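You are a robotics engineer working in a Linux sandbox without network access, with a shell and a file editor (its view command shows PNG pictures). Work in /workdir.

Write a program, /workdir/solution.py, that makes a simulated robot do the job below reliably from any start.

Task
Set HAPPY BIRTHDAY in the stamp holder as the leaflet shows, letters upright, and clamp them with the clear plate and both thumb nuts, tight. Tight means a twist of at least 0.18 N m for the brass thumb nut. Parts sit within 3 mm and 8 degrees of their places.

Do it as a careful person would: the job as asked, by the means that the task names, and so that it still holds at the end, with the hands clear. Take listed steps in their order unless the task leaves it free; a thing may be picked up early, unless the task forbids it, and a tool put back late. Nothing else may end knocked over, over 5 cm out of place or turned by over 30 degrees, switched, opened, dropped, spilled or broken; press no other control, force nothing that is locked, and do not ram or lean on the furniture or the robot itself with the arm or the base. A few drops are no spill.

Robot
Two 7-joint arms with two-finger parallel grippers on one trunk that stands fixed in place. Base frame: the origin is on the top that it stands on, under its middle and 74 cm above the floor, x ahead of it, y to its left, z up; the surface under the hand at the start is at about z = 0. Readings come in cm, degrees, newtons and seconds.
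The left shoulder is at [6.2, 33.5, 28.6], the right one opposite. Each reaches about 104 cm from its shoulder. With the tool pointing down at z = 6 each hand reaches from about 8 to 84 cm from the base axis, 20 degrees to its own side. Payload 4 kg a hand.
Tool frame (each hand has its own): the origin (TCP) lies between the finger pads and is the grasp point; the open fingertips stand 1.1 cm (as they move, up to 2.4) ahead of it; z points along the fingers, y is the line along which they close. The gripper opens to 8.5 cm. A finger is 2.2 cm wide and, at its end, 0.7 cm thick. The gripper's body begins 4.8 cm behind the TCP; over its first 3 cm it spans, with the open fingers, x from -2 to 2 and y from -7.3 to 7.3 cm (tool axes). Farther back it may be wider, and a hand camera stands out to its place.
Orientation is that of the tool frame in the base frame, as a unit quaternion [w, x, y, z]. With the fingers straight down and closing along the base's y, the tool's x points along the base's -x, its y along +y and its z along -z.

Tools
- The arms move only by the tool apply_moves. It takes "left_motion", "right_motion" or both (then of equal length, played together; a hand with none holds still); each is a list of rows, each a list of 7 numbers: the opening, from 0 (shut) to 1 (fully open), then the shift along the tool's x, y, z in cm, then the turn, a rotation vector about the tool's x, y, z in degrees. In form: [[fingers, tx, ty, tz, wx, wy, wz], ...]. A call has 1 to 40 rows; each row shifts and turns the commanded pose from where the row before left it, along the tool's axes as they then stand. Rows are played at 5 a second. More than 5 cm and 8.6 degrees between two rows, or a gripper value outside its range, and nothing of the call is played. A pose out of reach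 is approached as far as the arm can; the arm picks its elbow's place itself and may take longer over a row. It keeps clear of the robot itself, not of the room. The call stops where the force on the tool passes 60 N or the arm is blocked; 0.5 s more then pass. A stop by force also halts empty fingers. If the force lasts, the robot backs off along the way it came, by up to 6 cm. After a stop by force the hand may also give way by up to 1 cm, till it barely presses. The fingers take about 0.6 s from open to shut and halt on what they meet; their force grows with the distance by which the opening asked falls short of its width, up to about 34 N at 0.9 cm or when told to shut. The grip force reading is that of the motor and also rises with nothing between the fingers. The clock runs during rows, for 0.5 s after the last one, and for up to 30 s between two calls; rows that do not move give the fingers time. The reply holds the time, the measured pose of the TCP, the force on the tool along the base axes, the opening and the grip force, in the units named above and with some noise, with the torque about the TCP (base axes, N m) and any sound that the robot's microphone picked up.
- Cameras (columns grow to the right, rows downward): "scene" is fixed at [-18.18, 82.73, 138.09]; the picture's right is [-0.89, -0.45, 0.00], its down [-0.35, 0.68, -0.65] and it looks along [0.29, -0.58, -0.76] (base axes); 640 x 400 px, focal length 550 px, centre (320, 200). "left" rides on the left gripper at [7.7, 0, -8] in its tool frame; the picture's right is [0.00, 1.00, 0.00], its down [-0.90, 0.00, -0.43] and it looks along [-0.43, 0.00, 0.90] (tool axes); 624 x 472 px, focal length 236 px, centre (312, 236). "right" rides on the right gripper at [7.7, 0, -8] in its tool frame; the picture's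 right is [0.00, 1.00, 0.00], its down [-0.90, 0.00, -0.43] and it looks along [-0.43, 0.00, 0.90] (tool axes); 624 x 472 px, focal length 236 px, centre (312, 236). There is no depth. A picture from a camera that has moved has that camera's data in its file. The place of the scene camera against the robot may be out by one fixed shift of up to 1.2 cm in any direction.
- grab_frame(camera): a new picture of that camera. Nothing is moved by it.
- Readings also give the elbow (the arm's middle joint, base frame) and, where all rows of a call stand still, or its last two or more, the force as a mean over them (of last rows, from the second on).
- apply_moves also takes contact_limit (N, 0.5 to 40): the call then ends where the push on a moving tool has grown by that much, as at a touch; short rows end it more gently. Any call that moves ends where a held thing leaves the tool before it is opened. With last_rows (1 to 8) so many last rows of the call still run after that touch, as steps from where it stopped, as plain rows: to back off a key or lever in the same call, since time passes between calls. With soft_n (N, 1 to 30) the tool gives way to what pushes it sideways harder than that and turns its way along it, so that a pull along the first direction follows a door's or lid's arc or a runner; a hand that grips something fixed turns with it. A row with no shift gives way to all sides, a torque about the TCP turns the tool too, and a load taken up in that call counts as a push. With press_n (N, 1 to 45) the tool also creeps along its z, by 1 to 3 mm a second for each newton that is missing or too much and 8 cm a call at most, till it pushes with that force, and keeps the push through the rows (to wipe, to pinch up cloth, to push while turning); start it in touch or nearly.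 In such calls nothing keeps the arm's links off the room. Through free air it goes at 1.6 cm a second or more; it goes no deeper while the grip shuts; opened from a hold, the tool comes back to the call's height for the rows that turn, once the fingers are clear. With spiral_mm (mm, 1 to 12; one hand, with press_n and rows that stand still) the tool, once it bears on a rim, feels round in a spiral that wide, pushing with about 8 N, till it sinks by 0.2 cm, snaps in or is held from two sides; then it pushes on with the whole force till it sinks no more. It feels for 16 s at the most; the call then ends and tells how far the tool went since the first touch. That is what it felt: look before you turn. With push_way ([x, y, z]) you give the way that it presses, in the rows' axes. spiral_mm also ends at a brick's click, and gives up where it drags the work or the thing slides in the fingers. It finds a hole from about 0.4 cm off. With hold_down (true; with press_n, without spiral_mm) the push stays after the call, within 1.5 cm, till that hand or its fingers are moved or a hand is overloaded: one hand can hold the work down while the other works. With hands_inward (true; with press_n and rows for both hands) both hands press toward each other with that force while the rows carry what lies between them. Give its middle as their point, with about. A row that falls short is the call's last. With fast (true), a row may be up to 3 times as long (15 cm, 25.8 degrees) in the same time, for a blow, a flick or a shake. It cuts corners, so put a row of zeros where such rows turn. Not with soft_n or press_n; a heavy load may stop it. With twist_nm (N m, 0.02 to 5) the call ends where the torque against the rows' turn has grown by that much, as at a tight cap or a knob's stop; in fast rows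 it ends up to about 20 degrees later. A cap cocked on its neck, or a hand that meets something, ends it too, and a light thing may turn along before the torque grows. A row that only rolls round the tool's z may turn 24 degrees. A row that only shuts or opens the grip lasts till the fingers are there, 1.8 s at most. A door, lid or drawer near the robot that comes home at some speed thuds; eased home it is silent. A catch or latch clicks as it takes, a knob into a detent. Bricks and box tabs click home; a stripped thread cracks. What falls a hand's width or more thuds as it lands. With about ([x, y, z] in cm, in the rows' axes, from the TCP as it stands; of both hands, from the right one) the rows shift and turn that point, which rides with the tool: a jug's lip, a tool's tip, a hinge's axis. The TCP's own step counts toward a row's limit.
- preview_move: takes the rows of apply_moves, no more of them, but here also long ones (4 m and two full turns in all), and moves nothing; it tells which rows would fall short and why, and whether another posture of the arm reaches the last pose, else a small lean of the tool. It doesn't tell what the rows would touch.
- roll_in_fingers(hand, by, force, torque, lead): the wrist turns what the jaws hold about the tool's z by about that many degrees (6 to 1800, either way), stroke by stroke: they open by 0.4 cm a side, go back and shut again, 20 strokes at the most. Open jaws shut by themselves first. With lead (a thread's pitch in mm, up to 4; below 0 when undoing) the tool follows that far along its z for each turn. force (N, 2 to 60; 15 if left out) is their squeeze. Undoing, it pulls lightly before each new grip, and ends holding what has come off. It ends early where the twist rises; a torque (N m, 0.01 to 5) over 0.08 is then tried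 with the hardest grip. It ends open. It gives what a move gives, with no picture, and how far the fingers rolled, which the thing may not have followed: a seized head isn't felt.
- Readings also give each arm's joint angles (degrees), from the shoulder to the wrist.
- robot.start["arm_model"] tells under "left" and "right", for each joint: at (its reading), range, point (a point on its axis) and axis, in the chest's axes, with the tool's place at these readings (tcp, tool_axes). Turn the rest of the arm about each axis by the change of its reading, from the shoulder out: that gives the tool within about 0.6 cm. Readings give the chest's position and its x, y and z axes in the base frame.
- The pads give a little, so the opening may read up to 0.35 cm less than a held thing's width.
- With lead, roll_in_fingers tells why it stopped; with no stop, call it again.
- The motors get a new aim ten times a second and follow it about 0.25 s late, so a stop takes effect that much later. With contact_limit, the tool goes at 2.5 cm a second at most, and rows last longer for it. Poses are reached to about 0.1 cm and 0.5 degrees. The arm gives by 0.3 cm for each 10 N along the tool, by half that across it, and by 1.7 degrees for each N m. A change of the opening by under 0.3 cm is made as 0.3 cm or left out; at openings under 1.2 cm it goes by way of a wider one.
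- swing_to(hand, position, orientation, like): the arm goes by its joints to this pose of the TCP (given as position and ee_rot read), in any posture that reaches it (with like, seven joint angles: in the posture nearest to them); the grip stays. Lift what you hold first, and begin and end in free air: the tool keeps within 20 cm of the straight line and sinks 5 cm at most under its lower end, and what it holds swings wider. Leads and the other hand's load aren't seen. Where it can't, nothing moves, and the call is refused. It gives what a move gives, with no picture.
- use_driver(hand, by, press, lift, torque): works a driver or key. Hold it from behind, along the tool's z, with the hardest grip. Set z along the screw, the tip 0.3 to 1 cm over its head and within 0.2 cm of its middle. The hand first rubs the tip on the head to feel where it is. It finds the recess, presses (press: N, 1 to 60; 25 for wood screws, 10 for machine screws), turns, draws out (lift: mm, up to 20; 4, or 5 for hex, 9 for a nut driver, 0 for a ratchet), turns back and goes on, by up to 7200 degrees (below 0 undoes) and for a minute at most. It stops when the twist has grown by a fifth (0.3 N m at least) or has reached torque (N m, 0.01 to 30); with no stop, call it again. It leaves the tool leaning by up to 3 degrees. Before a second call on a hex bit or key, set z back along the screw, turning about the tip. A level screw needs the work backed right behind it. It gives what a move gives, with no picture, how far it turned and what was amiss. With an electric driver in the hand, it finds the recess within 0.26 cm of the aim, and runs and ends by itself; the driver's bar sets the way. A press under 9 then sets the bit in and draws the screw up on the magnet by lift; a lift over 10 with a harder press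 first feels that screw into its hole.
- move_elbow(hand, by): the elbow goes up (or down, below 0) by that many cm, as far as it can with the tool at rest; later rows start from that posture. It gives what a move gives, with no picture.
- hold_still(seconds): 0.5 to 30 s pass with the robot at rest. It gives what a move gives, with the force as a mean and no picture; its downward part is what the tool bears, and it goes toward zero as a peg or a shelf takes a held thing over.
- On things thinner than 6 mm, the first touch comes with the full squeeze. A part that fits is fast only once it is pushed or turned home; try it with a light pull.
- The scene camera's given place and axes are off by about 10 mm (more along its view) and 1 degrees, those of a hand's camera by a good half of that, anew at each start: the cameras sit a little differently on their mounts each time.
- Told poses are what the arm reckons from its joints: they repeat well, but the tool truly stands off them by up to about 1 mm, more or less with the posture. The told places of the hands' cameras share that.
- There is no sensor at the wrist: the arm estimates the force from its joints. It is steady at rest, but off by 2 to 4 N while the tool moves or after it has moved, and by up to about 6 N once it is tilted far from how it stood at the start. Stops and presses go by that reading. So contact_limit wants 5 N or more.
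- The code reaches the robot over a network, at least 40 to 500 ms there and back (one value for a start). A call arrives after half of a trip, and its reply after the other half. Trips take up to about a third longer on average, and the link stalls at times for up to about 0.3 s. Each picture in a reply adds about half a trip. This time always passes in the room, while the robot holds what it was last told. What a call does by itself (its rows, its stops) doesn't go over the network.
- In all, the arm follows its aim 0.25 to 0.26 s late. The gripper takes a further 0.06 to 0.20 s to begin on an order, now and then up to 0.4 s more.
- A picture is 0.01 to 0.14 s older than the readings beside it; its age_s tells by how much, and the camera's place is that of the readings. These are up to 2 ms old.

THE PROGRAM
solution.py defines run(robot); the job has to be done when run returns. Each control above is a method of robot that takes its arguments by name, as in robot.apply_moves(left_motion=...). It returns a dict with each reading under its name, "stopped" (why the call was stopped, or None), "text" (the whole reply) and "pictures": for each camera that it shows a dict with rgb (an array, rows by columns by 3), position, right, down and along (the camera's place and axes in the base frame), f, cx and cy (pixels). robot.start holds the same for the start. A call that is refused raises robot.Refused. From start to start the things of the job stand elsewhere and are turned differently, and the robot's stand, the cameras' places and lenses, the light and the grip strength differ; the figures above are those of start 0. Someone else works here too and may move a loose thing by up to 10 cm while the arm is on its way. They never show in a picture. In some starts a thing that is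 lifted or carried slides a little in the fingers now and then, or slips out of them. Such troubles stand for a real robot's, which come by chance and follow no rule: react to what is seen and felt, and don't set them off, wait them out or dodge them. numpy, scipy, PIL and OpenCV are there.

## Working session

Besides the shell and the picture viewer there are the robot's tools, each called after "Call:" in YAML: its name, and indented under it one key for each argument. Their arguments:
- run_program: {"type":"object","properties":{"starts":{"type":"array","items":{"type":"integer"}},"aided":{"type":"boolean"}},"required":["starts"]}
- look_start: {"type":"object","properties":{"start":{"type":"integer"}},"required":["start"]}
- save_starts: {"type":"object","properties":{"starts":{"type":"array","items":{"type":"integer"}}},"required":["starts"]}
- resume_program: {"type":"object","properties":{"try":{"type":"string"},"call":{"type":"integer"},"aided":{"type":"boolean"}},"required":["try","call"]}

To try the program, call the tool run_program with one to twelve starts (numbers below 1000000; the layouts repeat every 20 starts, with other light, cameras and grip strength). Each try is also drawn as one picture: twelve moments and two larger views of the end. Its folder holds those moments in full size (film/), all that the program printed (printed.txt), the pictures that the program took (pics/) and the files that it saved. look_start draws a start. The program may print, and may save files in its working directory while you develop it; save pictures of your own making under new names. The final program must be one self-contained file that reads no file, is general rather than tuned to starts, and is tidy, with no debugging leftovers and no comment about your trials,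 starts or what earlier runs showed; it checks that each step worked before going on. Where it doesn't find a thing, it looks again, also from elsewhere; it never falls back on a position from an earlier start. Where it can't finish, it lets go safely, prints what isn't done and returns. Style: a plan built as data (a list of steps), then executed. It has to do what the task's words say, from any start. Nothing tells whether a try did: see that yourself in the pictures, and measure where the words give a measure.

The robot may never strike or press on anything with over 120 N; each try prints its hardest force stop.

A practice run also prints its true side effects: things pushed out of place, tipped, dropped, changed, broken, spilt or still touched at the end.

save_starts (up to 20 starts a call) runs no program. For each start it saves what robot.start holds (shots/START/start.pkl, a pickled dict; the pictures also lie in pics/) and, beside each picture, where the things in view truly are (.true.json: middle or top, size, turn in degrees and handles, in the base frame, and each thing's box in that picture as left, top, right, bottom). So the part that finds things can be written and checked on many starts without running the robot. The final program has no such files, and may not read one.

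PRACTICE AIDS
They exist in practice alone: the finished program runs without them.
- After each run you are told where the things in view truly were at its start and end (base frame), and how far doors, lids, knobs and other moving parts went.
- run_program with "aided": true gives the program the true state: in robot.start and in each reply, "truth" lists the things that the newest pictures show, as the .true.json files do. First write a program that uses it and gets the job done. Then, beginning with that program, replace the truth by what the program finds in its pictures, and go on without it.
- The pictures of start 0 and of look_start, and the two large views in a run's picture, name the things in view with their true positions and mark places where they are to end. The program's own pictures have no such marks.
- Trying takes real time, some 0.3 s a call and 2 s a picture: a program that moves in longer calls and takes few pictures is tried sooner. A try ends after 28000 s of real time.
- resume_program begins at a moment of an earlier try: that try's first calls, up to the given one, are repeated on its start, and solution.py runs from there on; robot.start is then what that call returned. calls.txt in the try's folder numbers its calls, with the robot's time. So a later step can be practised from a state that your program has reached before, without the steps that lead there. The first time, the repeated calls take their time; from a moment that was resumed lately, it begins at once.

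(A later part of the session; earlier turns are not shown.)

```bash
cd /workdir && ls && wc -l src/*.py && cat dev.sh build.sh
```

```text
build.sh
cal004.npy
cal1.py
data
dev.sh
dev_collect.py
dev_proxy.py
dl.py
ed.py
explore_base.py
glyphs.pkl
lg.sh
lib0.py
meas.py
mkdata.py
mont.py
pics
rl.py
runs
shots
solution.py
src
start0
t_bench.py
t_cal.py
t_col.py
t_dbg.py
t_fitglyph.py
t_glyph.py
t_hi.py
t_hold.py
t_ik.py
t_ik2.py
t_lab.py
t_ly.py
t_mask.py
t_parts.py
t_plan.py
t_side.py
t_slip.py
t_tr.py
vt.py
wall.py
  249 src/a_geom.py
  184 src/b_view.py
   95 src/c_holder.py
  112 src/d1_labels.py
   83 src/d2_parts.py
  122 src/d3_fallen.py
  184 src/d4_bench.py
  210 src/e_arm.py
  161 src/f_plan.py
  497 src/g_job.py
 1897 total
#!/bin/bash
# ./dev.sh [stop title prefix] [run dir] [call]   build with the logging wrapper
cd /workdir; cat src/*.py dev_proxy.py > solution.py
[ -n "$1" ] && echo "STOP_AT = '$1'" >> solution.py
[ -n "$2" ] && python3 - >> solution.py <<PY
import pickle,base64
print("STATE = %r" % base64.b64encode(pickle.load(open("runs/$2/meta.pkl","rb"))["states"][$3]).decode())
PY
python3 -c "import solution"
#!/bin/bash
cd /workdir; cat src/*.py $@ > solution.py; python3 -c "import solution"
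```

```bash
cd /workdir && cat src/g_job.py
```

```text
# ---------------------------------------------------------------- the job

class Job:
    """The steps of the job. Each raises Trouble when it did not work out, and may then be tried again."""

    def __init__(self, robot):
        self.arms = Arms(robot)
        self.bench = self.planner = None
        self.holder = {}           # the holder as each arm reckons it
        self.load = None           # the way of the thing that is in a hand
        self.parked = set()

    # ---- moving about

    def travel(self, hand, goal, gap=None, without=None):
        self.park(OTHER[hand])
        self.parked.discard(hand)
        path = self.planner.route(hand, self.arms.aim[hand], goal, without)
        self.arms.go(hand, *path, goal, gap=gap, **({} if self.load else BRISK))

    def park(self, hand):
        if hand not in self.parked:
            rest = Aim(self.bench.holder.out([17, SIDE[hand] * 38, 13]), -SIDE[hand] * 70)
            self.arms.go(hand, *self.planner.route(hand, self.arms.aim[hand], rest), **BRISK)
            if self.arms.elbow(hand, self.arms.joints(hand))[1] > 15:
                self.arms.raise_elbow(hand)
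            self.parked.add(hand)

    def carried(self, view):
        return Thing(self.load.thing.name, view.tool @ self.load.held).boxes if self.load else []

    def look(self, hand):
        view = self.arms.look(hand)
        return view, self.bench.notice(view)

    def look_from(self, hand, aim):
        """A picture from a pose, or None if the arm can't go there."""
        if self.planner.effort(hand, aim) == np.inf or room(aim, FULL_GAP, self.bench.obstacles()) < 0.5:
            return None
        self.park(OTHER[hand])
        if not self.arms.can_follow(hand, self.planner.route(hand, self.arms.aim[hand], aim)):
            return None
        self.travel(hand, aim, gap=FULL_GAP)
        return self.look(hand)[0]

    # ---- finding things

    def find_holder(self):
        arms = self.arms
        arms.raise_elbow("right")
        arms.go("right", Aim(np.array([40.0, -32.0, 21.0]), 70.0), **BRISK)
        for place, yaw in (((35, 2, 26), -150), ((35, 12, 28), -90), ((30, -4, 30), -130)):
            aim = Aim(np.array(place, float), yaw)
            arms.go("left", aim, aim, **BRISK)
            holder, score = spot_holder(arms.look("left"), (28, 0, HOLDER_TOP), (14, 20), np.arange(-40, 41, 4.0))
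            if score > 0.5:
                self.bench = Bench(holder)
                self.planner = Planner(arms, self.bench)
                arms.elbow_bound = holder.p[1] - ELBOW_WIDTH
                return
        raise Trouble("the holder is not in sight")

    def calibrate(self, hand):
        """Look at the holder from all round, to learn how the camera truly sits on the hand."""
        arms, holder, side = self.arms, self.bench.holder, SIDE[hand]
        outward, views = azimuth(holder.p - arms.shoulder[hand]), []
        self.park(OTHER[hand])
        for twist, lean, height, back in ((-80, 0, 12, 3), (-40, 0, 9.5, 0), (-30, 18, 14, -2), (30, -22, 11, 3),
                                          (90, 0, 11, 3)):
            aims = [Aim(holder.p + height * UP - back * turn("z", outward + side * twist)[:, 0],
                        outward + side * twist, tilt) for tilt in (lean, -lean, 0)]
            aim = next((aim for aim in aims if arms.strain(hand, aim) < 0.6), None)
            if aim is not None and arms.can_follow(hand, [aim]):
                self.travel(hand, aim, gap=FULL_GAP)
                views.append(arms.look(hand))
        arms.mount[hand], self.holder[hand] = calibrate(views, holder)
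        self.bench.holder = self.holder[hand]

    def survey(self, hand, x=12.0, ys=(4, 13, 22, 31, 40), twist=-90.0):
        """Look over one half of the board."""
        views = []
        for y in ys:
            p = self.bench.holder.out([x, SIDE[hand] * y, 13.0])
            outward = azimuth(p - self.arms.shoulder[hand])
            view = self.look_from(hand, Aim(p, outward + np.clip(SIDE[hand] * twist - outward, -95, 95)))
            if view is not None:
                views.append(view)
                if not any(thing.name == PLATE for thing in self.bench.things):
                    self.bench.notice_plate(view)
        self.bench.notice_fallen(views)

    def find(self, name):
        """The loose things of a name. If none is known, look again from elsewhere, and stand up fallen pegs."""
        rounds = [(12.0, (2, 12, 22, 32, 41), -90.0), (18.0, (44, 33, 22, 11, 0), 90.0), (2.0, (0, 11, 22, 33, 44), 0.0)]
        searches = [(hand, *stops) for stops in rounds for hand in sorted(HANDS, key=lambda h: h in self.parked)]
        for _ in range(len(searches) + 8):
            if self.bench.named(name):
                return self.bench.named(name)
            if name in GLYPHS and self.bench.named(FALLEN):
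                self.stand_up(self.bench.named(FALLEN)[-1])
            elif searches:
                self.survey(*searches.pop(0))
        raise Trouble(f"no {name} is in sight")

    def inspect(self, place):
        """Look at a place from near and from several sides. Gives the fallen peg that lies there, or None."""
        hand = min(HANDS, key=lambda hand: np.linalg.norm(place - self.arms.shoulder[hand]))
        outward, views = azimuth(place - self.arms.shoulder[hand]), []
        yaws = outward + SIDE[hand] * np.array([-80, 0, 80])
        for yaw in yaws if abs(yaws[0] - self.arms.aim[hand].yaw) < 80 else yaws[::-1]:
            ahead, left = turn("z", yaw)[:, :2].T
            for forth, aside in ((0, 0), (-4, 0), (0, 5), (0, -5), (-4, 5), (-4, -5), (-8, 0), (-12, 0), (0, 9), (0, -9)):
                view = self.look_from(hand, Aim(place + forth * ahead + aside * left, yaw).at_height(12.0))
                if view is not None:
                    views.append(view)
                    break

        def near():
            return [peg for peg in self.bench.named(FALLEN) if np.linalg.norm(middle_of(peg.frame) - place) < 3]

        self.bench.forget(near())
        self.bench.notice_fallen(views)
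        return next(iter(near()), None)

    # ---- carrying

    def hover(self, aim):
        return aim.raised(3.4 + 0.07 * max(aim.lean, 0))

    def holding(self):
        return self.load is not None and abs(self.arms.gap(self.load.hand) - self.load.width) < 0.3

    def take(self, way):
        """Go to a thing, make sure that it is still there, grip it and lift it."""
        arms, hand, thing, planner = self.arms, way.hand, way.thing, self.planner
        self.park(OTHER[hand])
        there = planner.route(hand, arms.aim[hand], self.hover(way.pick), thing)
        onward = planner.route(hand, way.pick, way.place, thing)
        planner.shunned += [(hand, way.pick), (hand, way.place)]
        if not arms.can_follow(hand, [*there, way.pick, *onward]):
            raise Trouble("the arm can't follow the planned path")
        self.travel(hand, self.hover(way.pick), gap=way.gap, without=thing)
        del planner.shunned[-1]
        if not self.still_there(thing, *self.look(hand)):
            self.bench.forget([thing])
            del planner.shunned[-1]
            raise Trouble(f"the {thing.name} is no longer where it was seen")
        aim = Aim.of(thing.frame @ way.held.inverse(), way.pick.yaw)
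        if aim.differs(way.pick, 0.7, 8) or room(aim, way.gap, self.bench.obstacles(thing)) < 0:
            raise Trouble(f"the {thing.name} or its neighbours have been moved")
        if not arms.move(hand, aim.at_height(arms.aim[hand].p[2]), aim, stride=1.0, contact_limit=9):
            raise Trouble(f"the fingers met something on the way down to the {thing.name}")
        offset = arms.tool(hand).into(aim.p) * (1, 0, 1)
        self.bench.forget([thing])
        if abs(arms.grip(hand, 0.0) - way.width) > 0.3:
            arms.grip(hand, way.gap)
            arms.go(hand, self.hover(aim), stride=1.5)
            self.look(hand)
            raise Trouble(f"the fingers did not close on the {thing.name}")
        self.load = replace(way, held=way.held.shifted(offset))
        arms.go(hand, aim.raised(2.0), stride=1.0, contact_limit=20)
        del planner.shunned[-1]

    def still_there(self, thing, view, shown):
        if thing.name == FALLEN:
            share, area = Shadow(view, self.bench, middle_of(thing.frame)).agreement(thing.frame)
            return share > 0.4 or area < 1.0
        if thing.name == PLATE:
            thing.frame, share = fit_plate(view, thing.frame, (0.3, 0.3, 0.001, 0.001, 0.001, 2), (6, 4, 2, 1.5),
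                                           self.bench.standing(thing))
            return share > 0.6
        return thing in shown

    def bring(self, goal, height):
        """Carry the load to some height over its goal, and see there how it sits in the fingers."""
        way = self.load
        self.travel(way.hand, self.aim_at(goal).raised(height))
        view = self.arms.look(way.hand)
        if not self.holding():
            raise Trouble(f"the {way.thing.name} has slipped out of the fingers")
        self.load = replace(way, held=refit_held(view, way))
        self.bench.notice(view, self.carried(view))
        return view

    def aim_at(self, goal):
        return Aim.of(goal @ self.load.held.inverse(), self.load.place.yaw)

    def lower(self, aim, slowly):
        """Go down to a pose, slowly over the last stretch, until the load bears. Gives the height that is left."""
        hand = self.load.hand
        heights = np.linspace(slowly, -0.35, round((slowly + 0.35) / 0.25) + 1)
        self.arms.move(hand, aim.at_height(self.arms.aim[hand].p[2]), *map(aim.raised, heights),
                       stride=0.8, contact_limit=7)
        if not self.holding():
            raise Trouble(f"the {self.load.thing.name} has slipped out of the fingers")
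        return self.arms.tool(hand).p[2] - aim.p[2]

    def seat(self, goal, depth):
        """Lower the load into or onto its place, feeling for the way if it catches. Tells whether it is home."""
        hand, aim, slack = self.load.hand, self.aim_at(goal), min(depth / 2, 0.6)
        if room(aim, self.load.width, self.bench.obstacles()) < -0.1:
            return False
        for yaw in (0.0, 0.6):
            if self.lower(replace(aim, yaw=aim.yaw + yaw), depth + 0.25) > slack:
                self.arms.feel(hand)
            if self.arms.tool(hand).p[2] - aim.p[2] < slack:
                return True
            self.arms.go(hand, self.arms.aim[hand].at_height(aim.p[2] + depth + 1.2), stride=1.0)
        return False

    def release(self):
        """Open the fingers and draw them up."""
        way, self.load = self.load, None
        self.arms.grip(way.hand, way.gap)
        aim = self.arms.aim[way.hand]
        self.arms.go(way.hand, aim.raised(1.0), aim.raised(2.0), self.hover(aim), self.hover(aim), stride=2.0)

    def put_down(self):
        """Put the load down at its goal on the open board, and look how it stands."""
        way = self.load
        self.bring(way.goal, 3.0)
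        aim = self.aim_at(way.goal)
        if room(aim, way.gap, self.bench.obstacles()) < -0.3 or self.lower(aim, 0.75) > 1.0:
            raise Trouble(f"there is no room to put the {way.thing.name} down")
        self.release()
        if way.goal.tilt > 45 or way.thing.name == PLATE:
            self.bench.loose.append(Thing(way.thing.name, way.goal))
        elif not any(np.linalg.norm(thing.frame.p - way.goal.p) < 1.5 for thing in self.look(way.hand)[1]):
            self.inspect(middle_of(way.goal))

    def way_aside(self, thing):
        """A way to a free spot that turns a peg so that it can be taken by its front and back."""
        return self.planner.upright(self.planner.picks(thing), (0, 25, -25, 50, -50))

    def make_room(self, thing):
        """When no grasp will do: move the nearest peg that stands in the way, and report the trouble."""
        def distance(peg):
            return np.linalg.norm(peg.frame.p - thing.boxes[0].frame.p)

        pegs = [peg for peg in self.bench.loose if peg is not thing and peg.name in TEXT and distance(peg) < 9]
        way = next(filter(None, map(self.way_aside, sorted(pegs, key=distance))), None)
        if way is not None:
            self.take(way)
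            self.put_down()
        raise Trouble(f"there was no room to grasp the {thing.name}")

    def set_aside(self, thing):
        self.take(self.way_aside(thing) or self.make_room(thing))
        self.put_down()

    def stand_up(self, peg):
        """One move toward standing a fallen peg up: if it leans or is hemmed in, it is first laid down in the open."""
        peg = self.inspect(middle_of(peg.frame))
        if peg is not None:
            picks = self.planner.picks(peg)
            way = self.planner.upright(picks) if abs(peg.frame.tilt - 90) < 0.1 else None
            self.take(way or self.planner.laid_down(picks) or self.make_room(peg))
            self.put_down()

    def clear_holder(self):
        """Take away what has fallen onto the holder."""
        for thing in [thing for thing in self.bench.loose if thing.name != PLATE and self.bench.on_holder(thing)]:
            (self.stand_up if thing.name == FALLEN else self.set_aside)(thing)

    def recover(self):
        """After trouble: get the hands clear, and put down what is still held or look where it has fallen."""
        arms, way = self.arms, self.load
        for hand in HANDS:
            if arms.aim[hand].p[2] < TRAVEL_HEIGHT - 5:
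                arms.go(hand, arms.aim[hand].at_height(TRAVEL_HEIGHT - 3), stride=1.5)
        if self.holding():
            back = replace(way, goal=way.pick.frame @ way.held, place=way.pick)
            picks = [replace(way, pick=arms.aim[way.hand].at_height(TRAVEL_HEIGHT), cost=0.0)]
            way.thing.frame = picks[0].pick.frame @ way.held
            if way.thing.name == PLATE:
                self.load = back
            else:
                plan = self.planner.laid_down if way.goal.tilt > 45 else self.planner.upright
                self.load = plan(picks) or back
            self.put_down()
        elif way is not None:
            self.load = None
            self.inspect(arms.aim[way.hand].at_height(self.bench.board + 1).p)

    # ---- the letters

    def in_holder(self, hand, x, y, z, yaw=0.0):
        return self.holder[hand] @ level([x, y, z], yaw)

    def follow_holder(self, view):
        """Measure the holder anew, since it has a little play and the arm's errors vary with its posture."""
        others = [box for thing in self.bench.things for box in thing.boxes] + self.carried(view)
        holder = refit_holder(view, self.holder[view.hand], others)
        if holder is not None:
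            self.bench.holder = self.holder[view.hand] = holder

    def seated(self, hand, slot, yaw=0.0):
        return self.in_holder(hand, slot.x, slot.y, PEG_SIZE[2] - SLOT_DEPTH, yaw)

    def best_way(self, things, goals):
        ways = [self.planner.best(self.planner.picks(thing), goals) for thing in things]
        return min(filter(None, ways), key=lambda way: way.cost, default=None)

    def way_to_slot(self, slot):
        """A way for a peg into its slot. A peg that stands awkwardly is first moved to where it doesn't."""
        goals = [self.seated("left", slot, yaw) for yaw in ((0, 180) if slot.letter == "I" else (0,))]
        for most in (1.8, 3.0, np.inf):
            pegs = self.find(slot.letter)
            way = self.best_way(pegs, goals)
            if way is not None and way.cost < most:
                return way
            self.set_aside(pegs[0])
        raise Trouble(f"no grasp brings the {slot.letter} into its slot")

    def set_letter(self, slot):
        if slot not in self.bench.placed:
            self.clear_holder()
            way = self.way_to_slot(slot)
            self.take(way)
            yaw = 180.0 * (abs(wrap(way.goal.yaw - self.bench.holder.yaw)) > 90)
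            self.follow_holder(self.bring(self.seated(way.hand, slot, yaw), 4.6))
            goal = self.seated(way.hand, slot, yaw)
            if not self.seat(goal, SLOT_DEPTH - RUBBER_SIZE[2]):
                raise Trouble(f"the {slot.letter} does not go into its slot")
            self.bench.placed[slot] = Thing(slot.letter, goal)
            self.release()
            if not self.letter_faults(way.hand, [slot]):
                return
        self.mend_letter(slot)

    def letter_faults(self, hand, slots):
        """What a new picture shows to be wrong in each of some slots: "missing", "wrong" or "proud"."""
        view, faults = self.arms.look(hand), {}
        self.follow_holder(view)
        for slot in slots:
            home = self.seated(hand, slot)
            readings = [read_label(view, home.shifted(height * UP)) for height in (0, 0.5, 1.0)]
            letter, frame, misfit = min(readings, key=lambda reading: reading[2])
            turned = abs(wrap(frame.yaw - home.yaw))
            if misfit > 0.45:
                faults[slot] = "missing"
            elif letter != slot.letter or (min(turned, 180 - turned) if letter in "HI" else turned) > 8:
                faults[slot] = "wrong"
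            elif np.linalg.norm(view.hit(view.project(frame.p), home.p[2]) - home.p) > 0.19:
                faults[slot] = "proud"
        return faults

    def mend_letter(self, slot):
        """Look into a slot from near. A peg that stands proud is pressed home, a wrong one is taken out."""
        arms, hand = self.arms, HANDS[int(slot.y < 0)]
        home = self.seated(hand, slot)
        over = Aim(home.p + 5.0 * UP, self.bench.holder.yaw - 90 * SIDE[hand])
        self.travel(hand, over, gap=FULL_GAP / 2)
        faults = self.letter_faults(hand, [slot])
        if faults.get(slot) == "proud":
            arms.grip(hand, 0.0)
            arms.move(hand, over.at_height(home.p[2] + fingertip(0.0) - 0.4), stride=0.25, contact_limit=12)
            arms.go(hand, over, stride=2.0)
            arms.grip(hand, FULL_GAP / 2)
            faults = self.letter_faults(hand, [slot])
        if faults:
            del self.bench.placed[slot]
            self.inspect(home.p - PEG_SIZE[2] / 2 * UP)
            raise Trouble(f"the peg in the slot for {slot.letter} was {faults[slot]}")

    def check_letters(self):
        """Read the whole text once more, and mend what has been disturbed."""
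        for slot in SLOTS:
            if slot not in self.bench.placed:
                self.set_letter(slot)
        self.clear_holder()
        for hand in sorted(HANDS, key=lambda hand: hand in self.parked):
            over = Aim(self.bench.holder.out([0, 1.5 * SIDE[hand], 8.0]), self.bench.holder.yaw - 90 * SIDE[hand])
            self.travel(hand, over, gap=FULL_GAP)
            for slot in self.letter_faults(hand, [slot for slot in SLOTS if HANDS[int(slot.y < 0)] == hand]):
                self.mend_letter(slot)

    # ---- the plate and the nuts

    def plate_home(self, hand, yaw=0.0):
        return self.in_holder(hand, 0, 0, PEG_SIZE[2] - SLOT_DEPTH + PLATE_SIZE[2], yaw)

    def lay_plate(self):
        if PLATE in self.bench.placed:
            return
        plates = self.find(PLATE)
        way = self.best_way(plates, [self.plate_home("left", yaw) for yaw in (0, 180)]) or self.make_room(plates[0])
        self.take(way)
        yaw = 180.0 * (abs(wrap(way.goal.yaw - self.bench.holder.yaw)) > 90)
        self.bring(way.thing.frame, 3.0)
        self.follow_holder(self.bring(self.plate_home(way.hand, yaw), 3.2))
        goal = self.plate_home(way.hand, yaw)
        if not self.seat(goal, STUD_HEIGHT - PEG_SIZE[2] + SLOT_DEPTH):
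            raise Trouble("the plate does not go over the studs")
        self.bench.placed[PLATE] = Thing(PLATE, goal)
        self.release()

    def on_stud(self, hand, stud, bottom, yaw=0.0):
        return self.in_holder(hand, 0, stud, bottom + NUT_HEIGHT, yaw)

    def start_nut(self, stud):
        """Put a nut over a stud, down to where the thread takes."""
        bottom, nuts = STUD_HEIGHT - NUT_SLIP, self.find(NUT)
        goals = [self.on_stud("left", stud, bottom, yaw) for yaw in range(0, 360, 30)]
        way = self.best_way(nuts, goals) or self.make_room(nuts[0])
        self.take(way)
        yaw = way.goal.yaw - self.bench.holder.yaw
        self.follow_holder(self.bring(self.on_stud(way.hand, stud, bottom, yaw), 2.5))
        goal = self.on_stud(way.hand, stud, bottom, yaw)
        if not self.seat(goal, NUT_SLIP):
            raise Trouble("the nut does not go over the stud")
        self.bench.placed[stud] = Thing(NUT, goal)
        self.release()

    def measure_nut(self, hand, stud):
        """Go over a stud and see how high its nut is. Gives the pose for turning it."""
        nut = self.bench.placed[stud]
        over = Aim(nut.frame.p, azimuth(nut.frame.p - self.arms.shoulder[hand])).at_height(13.0)
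        self.travel(hand, over, gap=2 * NUT_RADIUS + 1.4)
        view = self.arms.look(hand)
        self.follow_holder(view)
        fits = [fit_nut(view, self.on_stud(hand, stud, bottom), (0.05, 0.05, 0.5))
                for bottom in np.arange(STUD_HEIGHT - 1.5, STUD_HEIGHT + 0.1, 0.3)]
        nut.frame, share = max(fits, key=lambda fit: fit[1])
        if share < 0.55:
            del self.bench.placed[stud]
            raise Trouble("there is no nut on the stud")
        return replace(over, p=nut.frame.p + (fingertip(2 * NUT_RADIUS) - 1.25) * UP)

    def turn_nut(self, stud, torque):
        """Turn a nut until it takes the torque, and see that it then sits on the plate."""
        if stud not in self.bench.placed:
            self.start_nut(stud)
        arms, hand = self.arms, HANDS[int(stud < 0)]
        aim = self.measure_nut(hand, stud)
        for _ in range(5):
            arms.go(hand, aim.at_height(arms.aim[hand].p[2]), aim, stride=0.8, contact_limit=9)
            reached = arms.screw(hand, torque)
            arms.go(hand, arms.aim[hand].raised(3.0), stride=1.5)
            aim = self.measure_nut(hand, stud)
            if reached and self.bench.placed[stud].frame.p[2] - NUT_HEIGHT - self.plate_home(hand).p[2] < 0.3:
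                return
        raise Trouble("the nut does not come down on the plate")

    def withdraw(self):
        for hand in HANDS:
            self.park(hand)


# ---------------------------------------------------------------- the plan

@dataclass(frozen=True)
class Step:
    title: str
    action: object
    arguments: tuple = ()
    tries: int = 8


PLAN = [
    Step("find the holder", Job.find_holder, tries=2),
    *[step for hand in HANDS for step in (
        Step(f"set the {hand} camera right", Job.calibrate, (hand,), tries=3),
        Step(f"look over the {hand} half of the board", Job.survey, (hand,), tries=3))],
    *[Step(f"set letter {k + 1}, {slot.letter}", Job.set_letter, (slot,)) for k, slot in enumerate(SLOTS)],
    Step("check the text", Job.check_letters),
    Step("lay the plate over the studs", Job.lay_plate),
    *[Step(f"{title} the {side} nut", Job.turn_nut, (stud, torque))
      for title, torque in (("run down", SNUG), ("tighten", TIGHT))
      for side, stud in (("left", STUD_Y), ("right", -STUD_Y))],
    Step("take the hands clear", Job.withdraw, tries=2)]


def attempt(robot, title, action, *arguments):
    try:
        action(*arguments)
    except (Trouble, robot.Refused) as trouble:
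        print(f"{title}: {trouble}")
        return False
    return True


def run(robot):
    job = Job(robot)
    for number, step in enumerate(PLAN):
        for _ in range(step.tries):
            if attempt(robot, step.title, step.action, job, *step.arguments):
                break
            any(attempt(robot, "getting clear", job.recover) for _ in range(3))
        else:
            if job.bench is not None:
                attempt(robot, "taking the hands clear", job.withdraw)
            print("Not done:", "; ".join(later.title for later in PLAN[number:]))
            return
    print("HAPPY BIRTHDAY is set and clamped.")
```

```bash
cd /workdir && cat src/a_geom.py src/e_arm.py
```

```text
"""Set HAPPY BIRTHDAY in the stamp holder and clamp it with the clear plate and both thumb nuts.

Lengths are in cm and angles in degrees. Places are in the base frame unless said otherwise.
The holder's own frame has x toward the tops of the letters and y toward the start of the lines.
"""
import functools
import itertools
from dataclasses import dataclass, field, replace

import cv2
import numpy as np
from scipy.ndimage import map_coordinates
from scipy.optimize import minimize
from scipy.spatial.transform import Rotation

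# ---------------------------------------------------------------- the parts

LINES = (("HAPPY", 1.9), ("BIRTHDAY", -1.9))       # text and its x in the holder
TEXT = {letter for text, _ in LINES for letter in text}
SLOT_PITCH, SLOT_WIDTH, SLOT_DEPTH = 2.0, 1.6, 1.55
HOLDER_SIZE = (7.2, 22.4, 1.7)
HOLDER_TOP = 3.2
STUD_Y, STUD_HEIGHT, STUD_RADIUS = 9.8, 4.4, 0.4
BOARD_HEIGHT = 1.5
PEG_SIZE, RUBBER_SIZE = (1.5, 1.5, 4.0), (1.0, 1.0, 0.44)
PLATE_SIZE = (5.8, 22.4, 0.45)
PLATE_HOLE = 0.5
HANDLE_SIZE = (1.8, 10.0, 2.85)
NUT_RADIUS, NUT_BORE, NUT_HEIGHT = 1.39, 0.39, 1.7
NUT_SLIP = 0.8                                     # how far a nut slides over a stud before the thread takes
THREAD_LEAD, SNUG, TIGHT = 1.25, 0.08, 0.3        # mm, and N m with a margin over the 0.18 asked for
NUT, PLATE, FALLEN = "nut", "plate", "fallen peg"
LEAFLET_FOOT, LEAFLET_LEAN = 24.0, 26.0            # the leaflet leans back from behind the board

# Wooden fittings of the board as (centre, size) in the holder's frame, z = 0 at the holder's top.
FITTINGS = (
    [((x, s * 23.9, -0.9), (3.0, 17.0, 1.6)) for x in (0.5, 7.5) for s in (1, -1)]
    + [((s * 4.2, 0.0, -1.25), (1.0, 5.0, 0.9)) for s in (1, -1)]
    + [((0.0, s * 11.8, -1.25), (5.0, 1.0, 0.9)) for s in (1, -1)]
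    + [((11.5, s * 6.9, -1.3), (5.0, 1.2, 0.8)) for s in (1, -1)])
BOARD = ((6.0, 0.0, -2.45), (32.0, 80.0, 1.5))
BOARD_RIM = ([((6.0 + s * 15.7, 0.0, -2.45), (0.8, 80.0, 1.5)) for s in (1, -1)]
             + [((6.0, s * 39.7, -2.45), (32.0, 0.8, 1.5)) for s in (1, -1)])
RACK_SLOTS = np.array([(x, s * y) for x in (0.5, 7.5) for y in (17.0, 21.6, 26.2, 30.8) for s in (1, -1)])
RACK_FLOOR, PLATE_REST = 0.2, 1.25                 # a rack's slots and the resting plate's top, over the board
WORK_WIDTH, ELBOW_WIDTH = 57.0, 51.0               # how far hands and elbows may go from the holder: a wall is near

# ---------------------------------------------------------------- the robot

HANDS = ("left", "right")
SIDE, OTHER = {"left": 1, "right": -1}, {"left": "right", "right": "left"}
FULL_GAP = 8.5
UPPER_ARM, FOREARM, WRIST_TO_TCP = 42.1, 31.4, 30.95
CAMERA_PLACE = np.array([7.7, 0.0, -8.0])
CAMERA_AXES = np.array([[0, 1, 0], [-0.9029, 0, -0.4299], [-0.4299, 0, 0.9029]]).T
UP = np.array([0.0, 0.0, 1.0])


class Trouble(Exception):
    """A step did not work out; the hand is safe and the step may be tried again."""


# ---------------------------------------------------------------- geometry

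def unit(v):
    return v / np.maximum(np.linalg.norm(v, axis=-1, keepdims=True), 1e-9)


def square_to(v, line):
    """The part of v that is square to a line."""
    return v - unit(line) * (v @ unit(line))


def wrap(angle):
    return (angle + 180.0) % 360.0 - 180.0


def azimuth(v):
    return float(np.degrees(np.arctan2(v[1], v[0])))


def angle_between(a, b):
    return float(np.degrees(np.arccos(np.clip(unit(a) @ unit(b), -1, 1))))


def turn(axis, angle):
    return Rotation.from_euler(axis, angle, degrees=True).as_matrix()


def spin(vector):
    return cv2.Rodrigues(np.radians(np.asarray(vector, float)))[0]


@dataclass(frozen=True, eq=False)
class Frame:
    """A rigid pose: origin p and axes R."""
    p: np.ndarray
    R: np.ndarray = field(default_factory=lambda: np.eye(3))

    def __matmul__(self, other):
        return Frame(self.out(other.p), self.R @ other.R)

    def out(self, points):
        return np.asarray(points, float) @ self.R.T + self.p

    def into(self, points):
        return (np.asarray(points, float) - self.p) @ self.R

    def inverse(self):
        return Frame(-self.R.T @ self.p, self.R.T)

    def shifted(self, shift):
        return Frame(self.p + shift, self.R)

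    def nudged(self, x):
        """The frame moved by x[:3] and turned by x[3:6], both in its own axes."""
        return Frame(self.out(x[:3]), self.R @ spin(x[3:6]))

    @property
    def yaw(self):
        return azimuth(self.R[:, 0])

    @property
    def tilt(self):
        return angle_between(self.R[:, 2], UP)


def level(p, yaw=0.0):
    return Frame(np.array(p, float), turn("z", yaw))


CAMERA_MOUNT = Frame(CAMERA_PLACE, Rotation.from_matrix(CAMERA_AXES).as_matrix())
FINGERS_DOWN = np.diag([1.0, -1.0, -1.0])
CORNERS = np.array(list(itertools.product((-1, 1), repeat=3)), float)


@dataclass(frozen=True, eq=False)
class Box:
    frame: Frame
    half: np.ndarray

    @staticmethod
    def at(frame, centre, size):
        return Box(Frame(frame.out(centre), frame.R), np.array(size, float) / 2)

    def corners(self, grow=0.0):
        return self.frame.out(CORNERS * (self.half + grow))

    def top(self):
        return self.corners()[:, 2].max()

    def distance(self, points):
        """Distance from the box to each point, negative inside."""
        d = np.abs(self.frame.into(points)) - self.half
        return np.linalg.norm(np.maximum(d, 0), axis=-1) + np.minimum(d.max(-1), 0)

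    def hides(self, eye, points, grow=0.0):
        """Whether the box stands between the eye and each point."""
        start = self.frame.into(eye)
        step = self.frame.into(points) - start
        step = np.where(np.abs(step) < 1e-9, 1e-9, step)
        a, b = (-self.half - grow - start) / step, (self.half + grow - start) / step
        enter, leave = np.minimum(a, b).max(-1), np.maximum(a, b).min(-1)
        return (enter < leave) & (enter < 0.99) & (leave > 0)

    def skin(self, spacing):
        """Points all over the surface."""
        axes = [np.linspace(-h, h, int(np.ceil(2 * h / spacing)) + 1) for h in self.half]
        grid = np.stack(np.meshgrid(*axes), -1).reshape(-1, 3)
        return self.frame.out(grid[(np.abs(grid) >= self.half - 1e-6).any(1)])


@dataclass(frozen=True, eq=False)
class Aim:
    """A tool pose. yaw is where the camera stands out to, counted on through whole turns;
    lean tips the hand toward the camera's side; roll tips the line along which the fingers close."""
    p: np.ndarray
    yaw: float
    lean: float = 0.0
    roll: float = 0.0

    @staticmethod
    def of(frame, near_yaw):
        yaw, roll, lean = Rotation.from_matrix(frame.R @ FINGERS_DOWN).as_euler("ZXY", degrees=True)
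        return Aim(frame.p, near_yaw + wrap(yaw - near_yaw), lean, roll)

    @property
    def frame(self):
        R = Rotation.from_euler("ZXY", [self.yaw, self.roll, self.lean], degrees=True).as_matrix()
        return Frame(np.array(self.p, float), R @ FINGERS_DOWN)

    def toward(self, other, share):
        return Aim(*(a + (b - a) * share for a, b in zip(
            (np.asarray(self.p, float), self.yaw, self.lean, self.roll),
            (np.asarray(other.p, float), other.yaw, other.lean, other.roll))))

    def differs(self, other, shift, angle):
        turned = np.abs([self.yaw - other.yaw, self.lean - other.lean, self.roll - other.roll]).max()
        return np.linalg.norm(self.p - other.p) > shift or turned > angle

    def shifted(self, shift):
        return replace(self, p=np.asarray(self.p, float) + shift)

    def raised(self, height):
        return self.shifted(height * UP)

    def at_height(self, z):
        return self.raised(z - self.p[2])


def fingertip(gap):
    """How far the fingertips stand ahead of the TCP: they swing forward as they shut."""
    return 1.1 + np.sqrt(5.75 ** 2 - (3.7 - (8.54 - gap) / 2) ** 2) - 4.4


def finger_boxes(gap):
    """The pads, the links behind them and the palm, in the tool frame."""
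    tip, inner = fingertip(gap), gap / 2
    knuckle, heel = (inner + 0.75, tip - 4.45), (inner + 2.55, tip - 5.1)
    bars = [((inner + 0.38, tip), (inner + 0.38, tip - 3.8), 2.2, 0.76),
            ((inner + 0.55, tip - 1.0), (inner + 0.9, tip - 4.6), 2.2, 0.8),
            ((inner + 0.3, tip - 4.4), (inner + 2.8, tip - 5.3), 2.7, 1.2),
            ((knuckle[0], knuckle[1] + 0.5), (1.32, -7.75), 3.9, 1.1),
            (heel, (5.4 + gap / 10, -6.4 - gap / 3.7), 2.0, 1.3),
            ((0.0, -7.0), (4.0, -7.0), 4.0, 3.8),
            ((2.0, -7.2), (5.2 + gap / 10, -7.4 - gap / 5), 3.6, 2.6)]
    boxes = []
    for (start, end, width, thickness), s in itertools.product(bars, (1, -1)):
        a, b = (np.array([0, s * y, z]) for y, z in (start, end))
        R = np.column_stack([[1, 0, 0], np.cross(unit(b - a), [1, 0, 0]), unit(b - a)])
        boxes.append(Box(Frame((a + b) / 2, R), np.array([width, thickness, np.linalg.norm(b - a)]) / 2))
    return boxes


@functools.lru_cache(maxsize=None)
def hand_points(gap):
    """Points on the whole hand in the tool frame, and the room that each wants around it."""
    origin = Frame(np.zeros(3))
    bulk = [Box.at(origin, (0, 0, -11.0), (7.6, 8.4, 6.4)),       # palm
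            Box.at(origin, (0, 0, -24.0), (9.0, 9.0, 20.0)),      # wrist
            Box.at(origin, (7.3, 0, -10.0), (7.0, 5.0, 6.4)),     # camera
            Box.at(origin, (5.5, 0, -17.5), (7.0, 9.4, 6.0))]     # hood on the wrist
    fingers = finger_boxes(gap)
    groups = ([(box.skin(0.4), 0.0) for box in fingers[:4]] + [(box.skin(0.8), 0.2) for box in fingers[4:]]
              + [(box.skin(1.4), 0.5) for box in bulk])
    return (np.concatenate([points for points, _ in groups]),
            np.concatenate([np.full(len(points), room) for points, room in groups]))



# ---------------------------------------------------------------- the arms

JOINT_STEP = 10.5                                  # up to this much a row, the arm turns its joints as little as it can
BRISK = dict(stride=8.0, swing=15.0, fast=True)


class Arms:
    """Both arms: where they are told to be, and the calls that move them."""

    def __init__(self, robot):
        self.robot, self.reply = robot, robot.start
        self.model = {hand: {key: np.array(value) for key, value in robot.start["arm_model"][hand].items()}
                      for hand in HANDS}
        self.chest = Frame(np.array(robot.start["chest position"], float))
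        self.shoulder = {hand: self.chest.out(self.model[hand]["point"][1]) for hand in HANDS}
        self.sense = {hand: np.sign(self.model[hand]["axis"][[0, 6], 2]) for hand in HANDS}
        self.elbow_bound = self.shoulder["right"][1] - 8.0          # the least y that an elbow may have
        self.opening = {hand: self.gap(hand) for hand in HANDS}
        self.mount = {hand: CAMERA_MOUNT for hand in HANDS}
        self.aim = {hand: self.here(hand) for hand in HANDS}

    # ---- readings

    def tool(self, hand):
        w, x, y, z = self.reply[hand + "_ee_rot"]
        return Frame(np.array(self.reply[hand + "_position"], float), Rotation.from_quat([x, y, z, w]).as_matrix())

    def joints(self, hand):
        return np.array(self.reply[hand + "_joint angles"], float)

    def gap(self, hand):
        return self.reply[hand + "_finger_gap"]

    def here(self, hand):
        """The measured pose; the last joint settles the yaw's number of whole turns."""
        tool = self.tool(hand)
        return Aim.of(tool, azimuth(self.reach(hand, tool)) + self.sense[hand][1] * self.joints(hand)[6])

    def look(self, hand):
        return View(hand, self.robot.grab_frame(camera=hand)["pictures"][hand], self.gap(hand), self.mount[hand])

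    def note(self, hand, reply, goal=None):
        """Take in a reply, and tell whether the goal was reached. The commanded pose is
        only known by reckoning, so it is drawn toward the measured one."""
        self.reply = reply
        here = self.aim[hand] = self.here(hand)
        if goal is None or reply["stopped"] or here.differs(goal, 0.7, 2.5):
            return False
        self.aim[hand] = goal.toward(here, np.clip(np.linalg.norm(here.p - goal.p) / 0.2, 0.3, 1.0))
        return True

    # ---- postures

    def reach(self, hand, tool):
        """From the shoulder to the wrist."""
        return tool.p - WRIST_TO_TCP * tool.R[:, 2] - self.shoulder[hand]

    def aim_for(self, hand, tool):
        """A tool frame as the aim that twists the wrist least."""
        return Aim.of(tool, azimuth(self.reach(hand, tool)) + 25 * SIDE[hand])

    def strain(self, hand, aim):
        """How near a pose brings the arm to its limits, with the elbow on top: 0 is at ease, 1 is at an end.
        A twist that would make the arm swing its elbow outward is allowed less."""
        tool = aim.frame
        reach = self.reach(hand, tool)
        length = np.linalg.norm(reach)
        if not 24.8 < length < 72.0:
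            return 9.0
        along = (length ** 2 + UPPER_ARM ** 2 - FOREARM ** 2) / (2 * length)
        elbow = unit(reach) * along + unit(square_to(UP, reach)) * np.sqrt(UPPER_ARM ** 2 - along ** 2)
        bend = angle_between(reach - elbow, tool.R[:, 2])
        plain = aim.yaw - azimuth(reach)
        twist = SIDE[hand] * (plain + wrap(azimuth(tool.R.T @ (reach - elbow)) - plain))
        return max(0.0, (twist - 105) / 60, (-twist - 90) / 35, (bend - 95) / 20, (30 - bend) / 22,
                   (29 - length) / 4.2, (length - 66) / 6, 1 - (self.shoulder[hand][1] + elbow[1] - self.elbow_bound) / 6)

    def skeleton(self, hand, joints):
        """The tool's frame at some joint angles, and a point on each joint's axis and its direction."""
        model, moved, points, axes = self.model[hand], self.chest, [], []
        for point, axis, change in zip(model["point"], unit(model["axis"]), joints - model["at"]):
            points.append(moved.out(point))
            axes.append(moved.R @ axis)
            R = spin(axis * change)
            moved = moved @ Frame(point - R @ point, R)
        return moved @ Frame(model["tcp"], model["tool_axes"].T), np.array(points), np.array(axes)

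    def nearest_joints(self, hand, joints, goal):
        """The joint angles that bring the tool to a frame close by."""
        for _ in range(2):
            tool, points, axes = self.skeleton(hand, joints)
            miss = np.r_[(goal.p - tool.p) / 100, Rotation.from_matrix(goal.R @ tool.R.T).as_rotvec()]
            jacobian = np.vstack([np.cross(axes, tool.p - points).T / 100, axes.T])
            joints = joints + np.clip(np.degrees(np.linalg.lstsq(jacobian, miss, rcond=1e-3)[0]), -12, 12)
        return joints

    def elbow(self, hand, joints):
        """The elbow's place, and how far it has swung from the top about the line from shoulder to wrist."""
        _, shoulder, _, elbow, _, wrist, _ = self.skeleton(hand, joints)[1]
        return elbow, angle_between(square_to(elbow - shoulder, wrist - shoulder), square_to(UP, wrist - shoulder))

    def strays(self, hand, joints):
        """Whether a posture is one that raising the elbow should mend."""
        place, swung = self.elbow(hand, joints)
        return (place[1] < self.elbow_bound or swung > 40 or abs(joints[2]) > 62
                or swung > 12 and (abs(joints[5]) > 108 or np.abs(joints[[0, 4, 6]]).max() > 150))

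    def raise_elbow(self, hand):
        """Bring the elbow back on top. An arm that is bent over backward is swung round, if it is high up."""
        aim, joints = self.aim[hand], self.joints(hand)
        try:
            if joints[1] < 0 and abs(joints[2]) > 45 and aim.p[2] > 22:
                outward = azimuth(self.reach(hand, aim.frame))
                first, last = self.sense[hand] * (outward, aim.yaw - outward)
                self.note(hand, self.robot.swing_to(
                    hand=hand, position=self.reply[hand + "_position"], orientation=self.reply[hand + "_ee_rot"],
                    like=np.array([first, 15, 0, joints[3], 0, joints[5], last]).tolist()))
            elif self.elbow(hand, joints)[1] > 3 or abs(joints[2]) > 25:
                self.note(hand, self.robot.move_elbow(hand=hand, by=15), aim)
        except self.robot.Refused:
            pass

    # ---- moves

    def foresee(self, hand, path, stride, swing):
        """The poses of the rows that lead along a path, and the joint angles that the arm will have at each."""
        aims, postures, joints = [], [], self.joints(hand)
        for start, end in zip([self.aim[hand], *path], path):
            track = [joints]
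            shares = np.linspace(0, 1, 3 * step_count(start, end, stride, swing) + 1)
            for share in shares[1:]:
                joints = self.nearest_joints(hand, joints, start.toward(end, share).frame)
                track.append(joints)
            clock = np.r_[0, np.cumsum(np.maximum(np.abs(np.diff(track, axis=0)).max(1) / JOINT_STEP, 1 / 3))]
            for share in np.interp(np.linspace(0, clock[-1], int(np.ceil(clock[-1] - 1e-6)) + 1)[1:], clock, shares):
                aims.append(start.toward(end, share))
                postures.append(track[np.abs(shares - share).argmin()])
        return aims, postures

    def motion(self, hand, aims):
        """The rows from the commanded pose through the aims, as an argument for a call."""
        rows, opening = [], float(np.clip(self.opening[hand] / FULL_GAP, 0, 1))
        for before, after in zip([self.aim[hand], *aims], aims):
            step = before.frame.inverse() @ after.frame
            rows.append([opening, *step.p.tolist(), *Rotation.from_matrix(step.R).as_rotvec(degrees=True).tolist()])
        return {hand + "_motion": rows}

    def can_follow(self, hand, path):
        try:
            reply = self.robot.preview_move(**self.motion(hand, list(steps_along([self.aim[hand], *path], 40, 60))))
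        except self.robot.Refused:
            return False
        return "fall short" not in reply["text"]

    def move(self, hand, *path, gap=None, stride=4.8, swing=8.3, **options):
        """Follow a path, and raise the elbow wherever it would stray. Tells whether the hand got to the end."""
        self.opening[hand] = self.opening[hand] if gap is None else gap
        raised = False
        while path:
            aims, postures = self.foresee(hand, path, stride, swing)
            count = next((k for k, joints in enumerate(postures[:40]) if self.strays(hand, joints)), 40)
            if count < 40 and not raised:
                self.raise_elbow(hand)
                raised = True
                continue
            count = max(count, 3)
            elbows = [self.elbow(hand, joints)[0][1] for joints in [self.joints(hand), *postures[:count]]]
            if min(elbows) < min(elbows[0] - 0.5, self.elbow_bound - 1.5):
                raise Trouble(f"the {hand} elbow would come too near the wall")
            reply = self.robot.apply_moves(**self.motion(hand, aims[:count]), **options)
            if not self.note(hand, reply, aims[:count][-1]):
                return False
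            path, raised = aims[count:], False
        return True

    def go(self, hand, *path, **options):
        """Follow a path through free air."""
        if not self.move(hand, *path, **options):
            raise Trouble(f"the {hand} hand did not get where it was sent: {self.reply['stopped'] or 'it fell short'}")

    def grip(self, hand, gap):
        self.opening[hand] = gap
        self.reply = self.robot.apply_moves(**{hand + "_motion": [[gap / FULL_GAP, 0, 0, 0, 0, 0, 0]]})
        return self.gap(hand)

    def feel(self, hand):
        """Press straight down lightly and feel round in a small spiral for the way in."""
        rows = [[self.opening[hand] / FULL_GAP, 0, 0, 0, 0, 0, 0]] * 3
        down = (-self.tool(hand).R[2]).tolist()
        self.note(hand, self.robot.apply_moves(**{hand + "_motion": rows}, press_n=8, spiral_mm=3, push_way=down))

    def screw(self, hand, torque):
        """Turn what is between the fingers down its thread. Tells whether the torque was reached."""
        self.note(hand, self.robot.roll_in_fingers(hand=hand, by=1800, lead=THREAD_LEAD, torque=torque))
        self.opening[hand] = self.gap(hand)
        return "rose to the torque" in self.reply["text"]


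def step_count(start, end, stride, swing):
    angle = np.hypot(end.yaw - start.yaw, end.lean - start.lean) + abs(end.roll - start.roll)
    return int(np.ceil(max(1, np.linalg.norm(end.p - start.p) / stride - 1e-6, angle / swing - 1e-6)))


def steps_along(path, stride, swing):
    """Poses along a path, after its first one, no farther apart than a stride and a swing."""
    for start, end in zip(path, path[1:]):
        count = step_count(start, end, stride, swing)
        yield from (start.toward(end, (k + 1) / count) for k in range(count))
```

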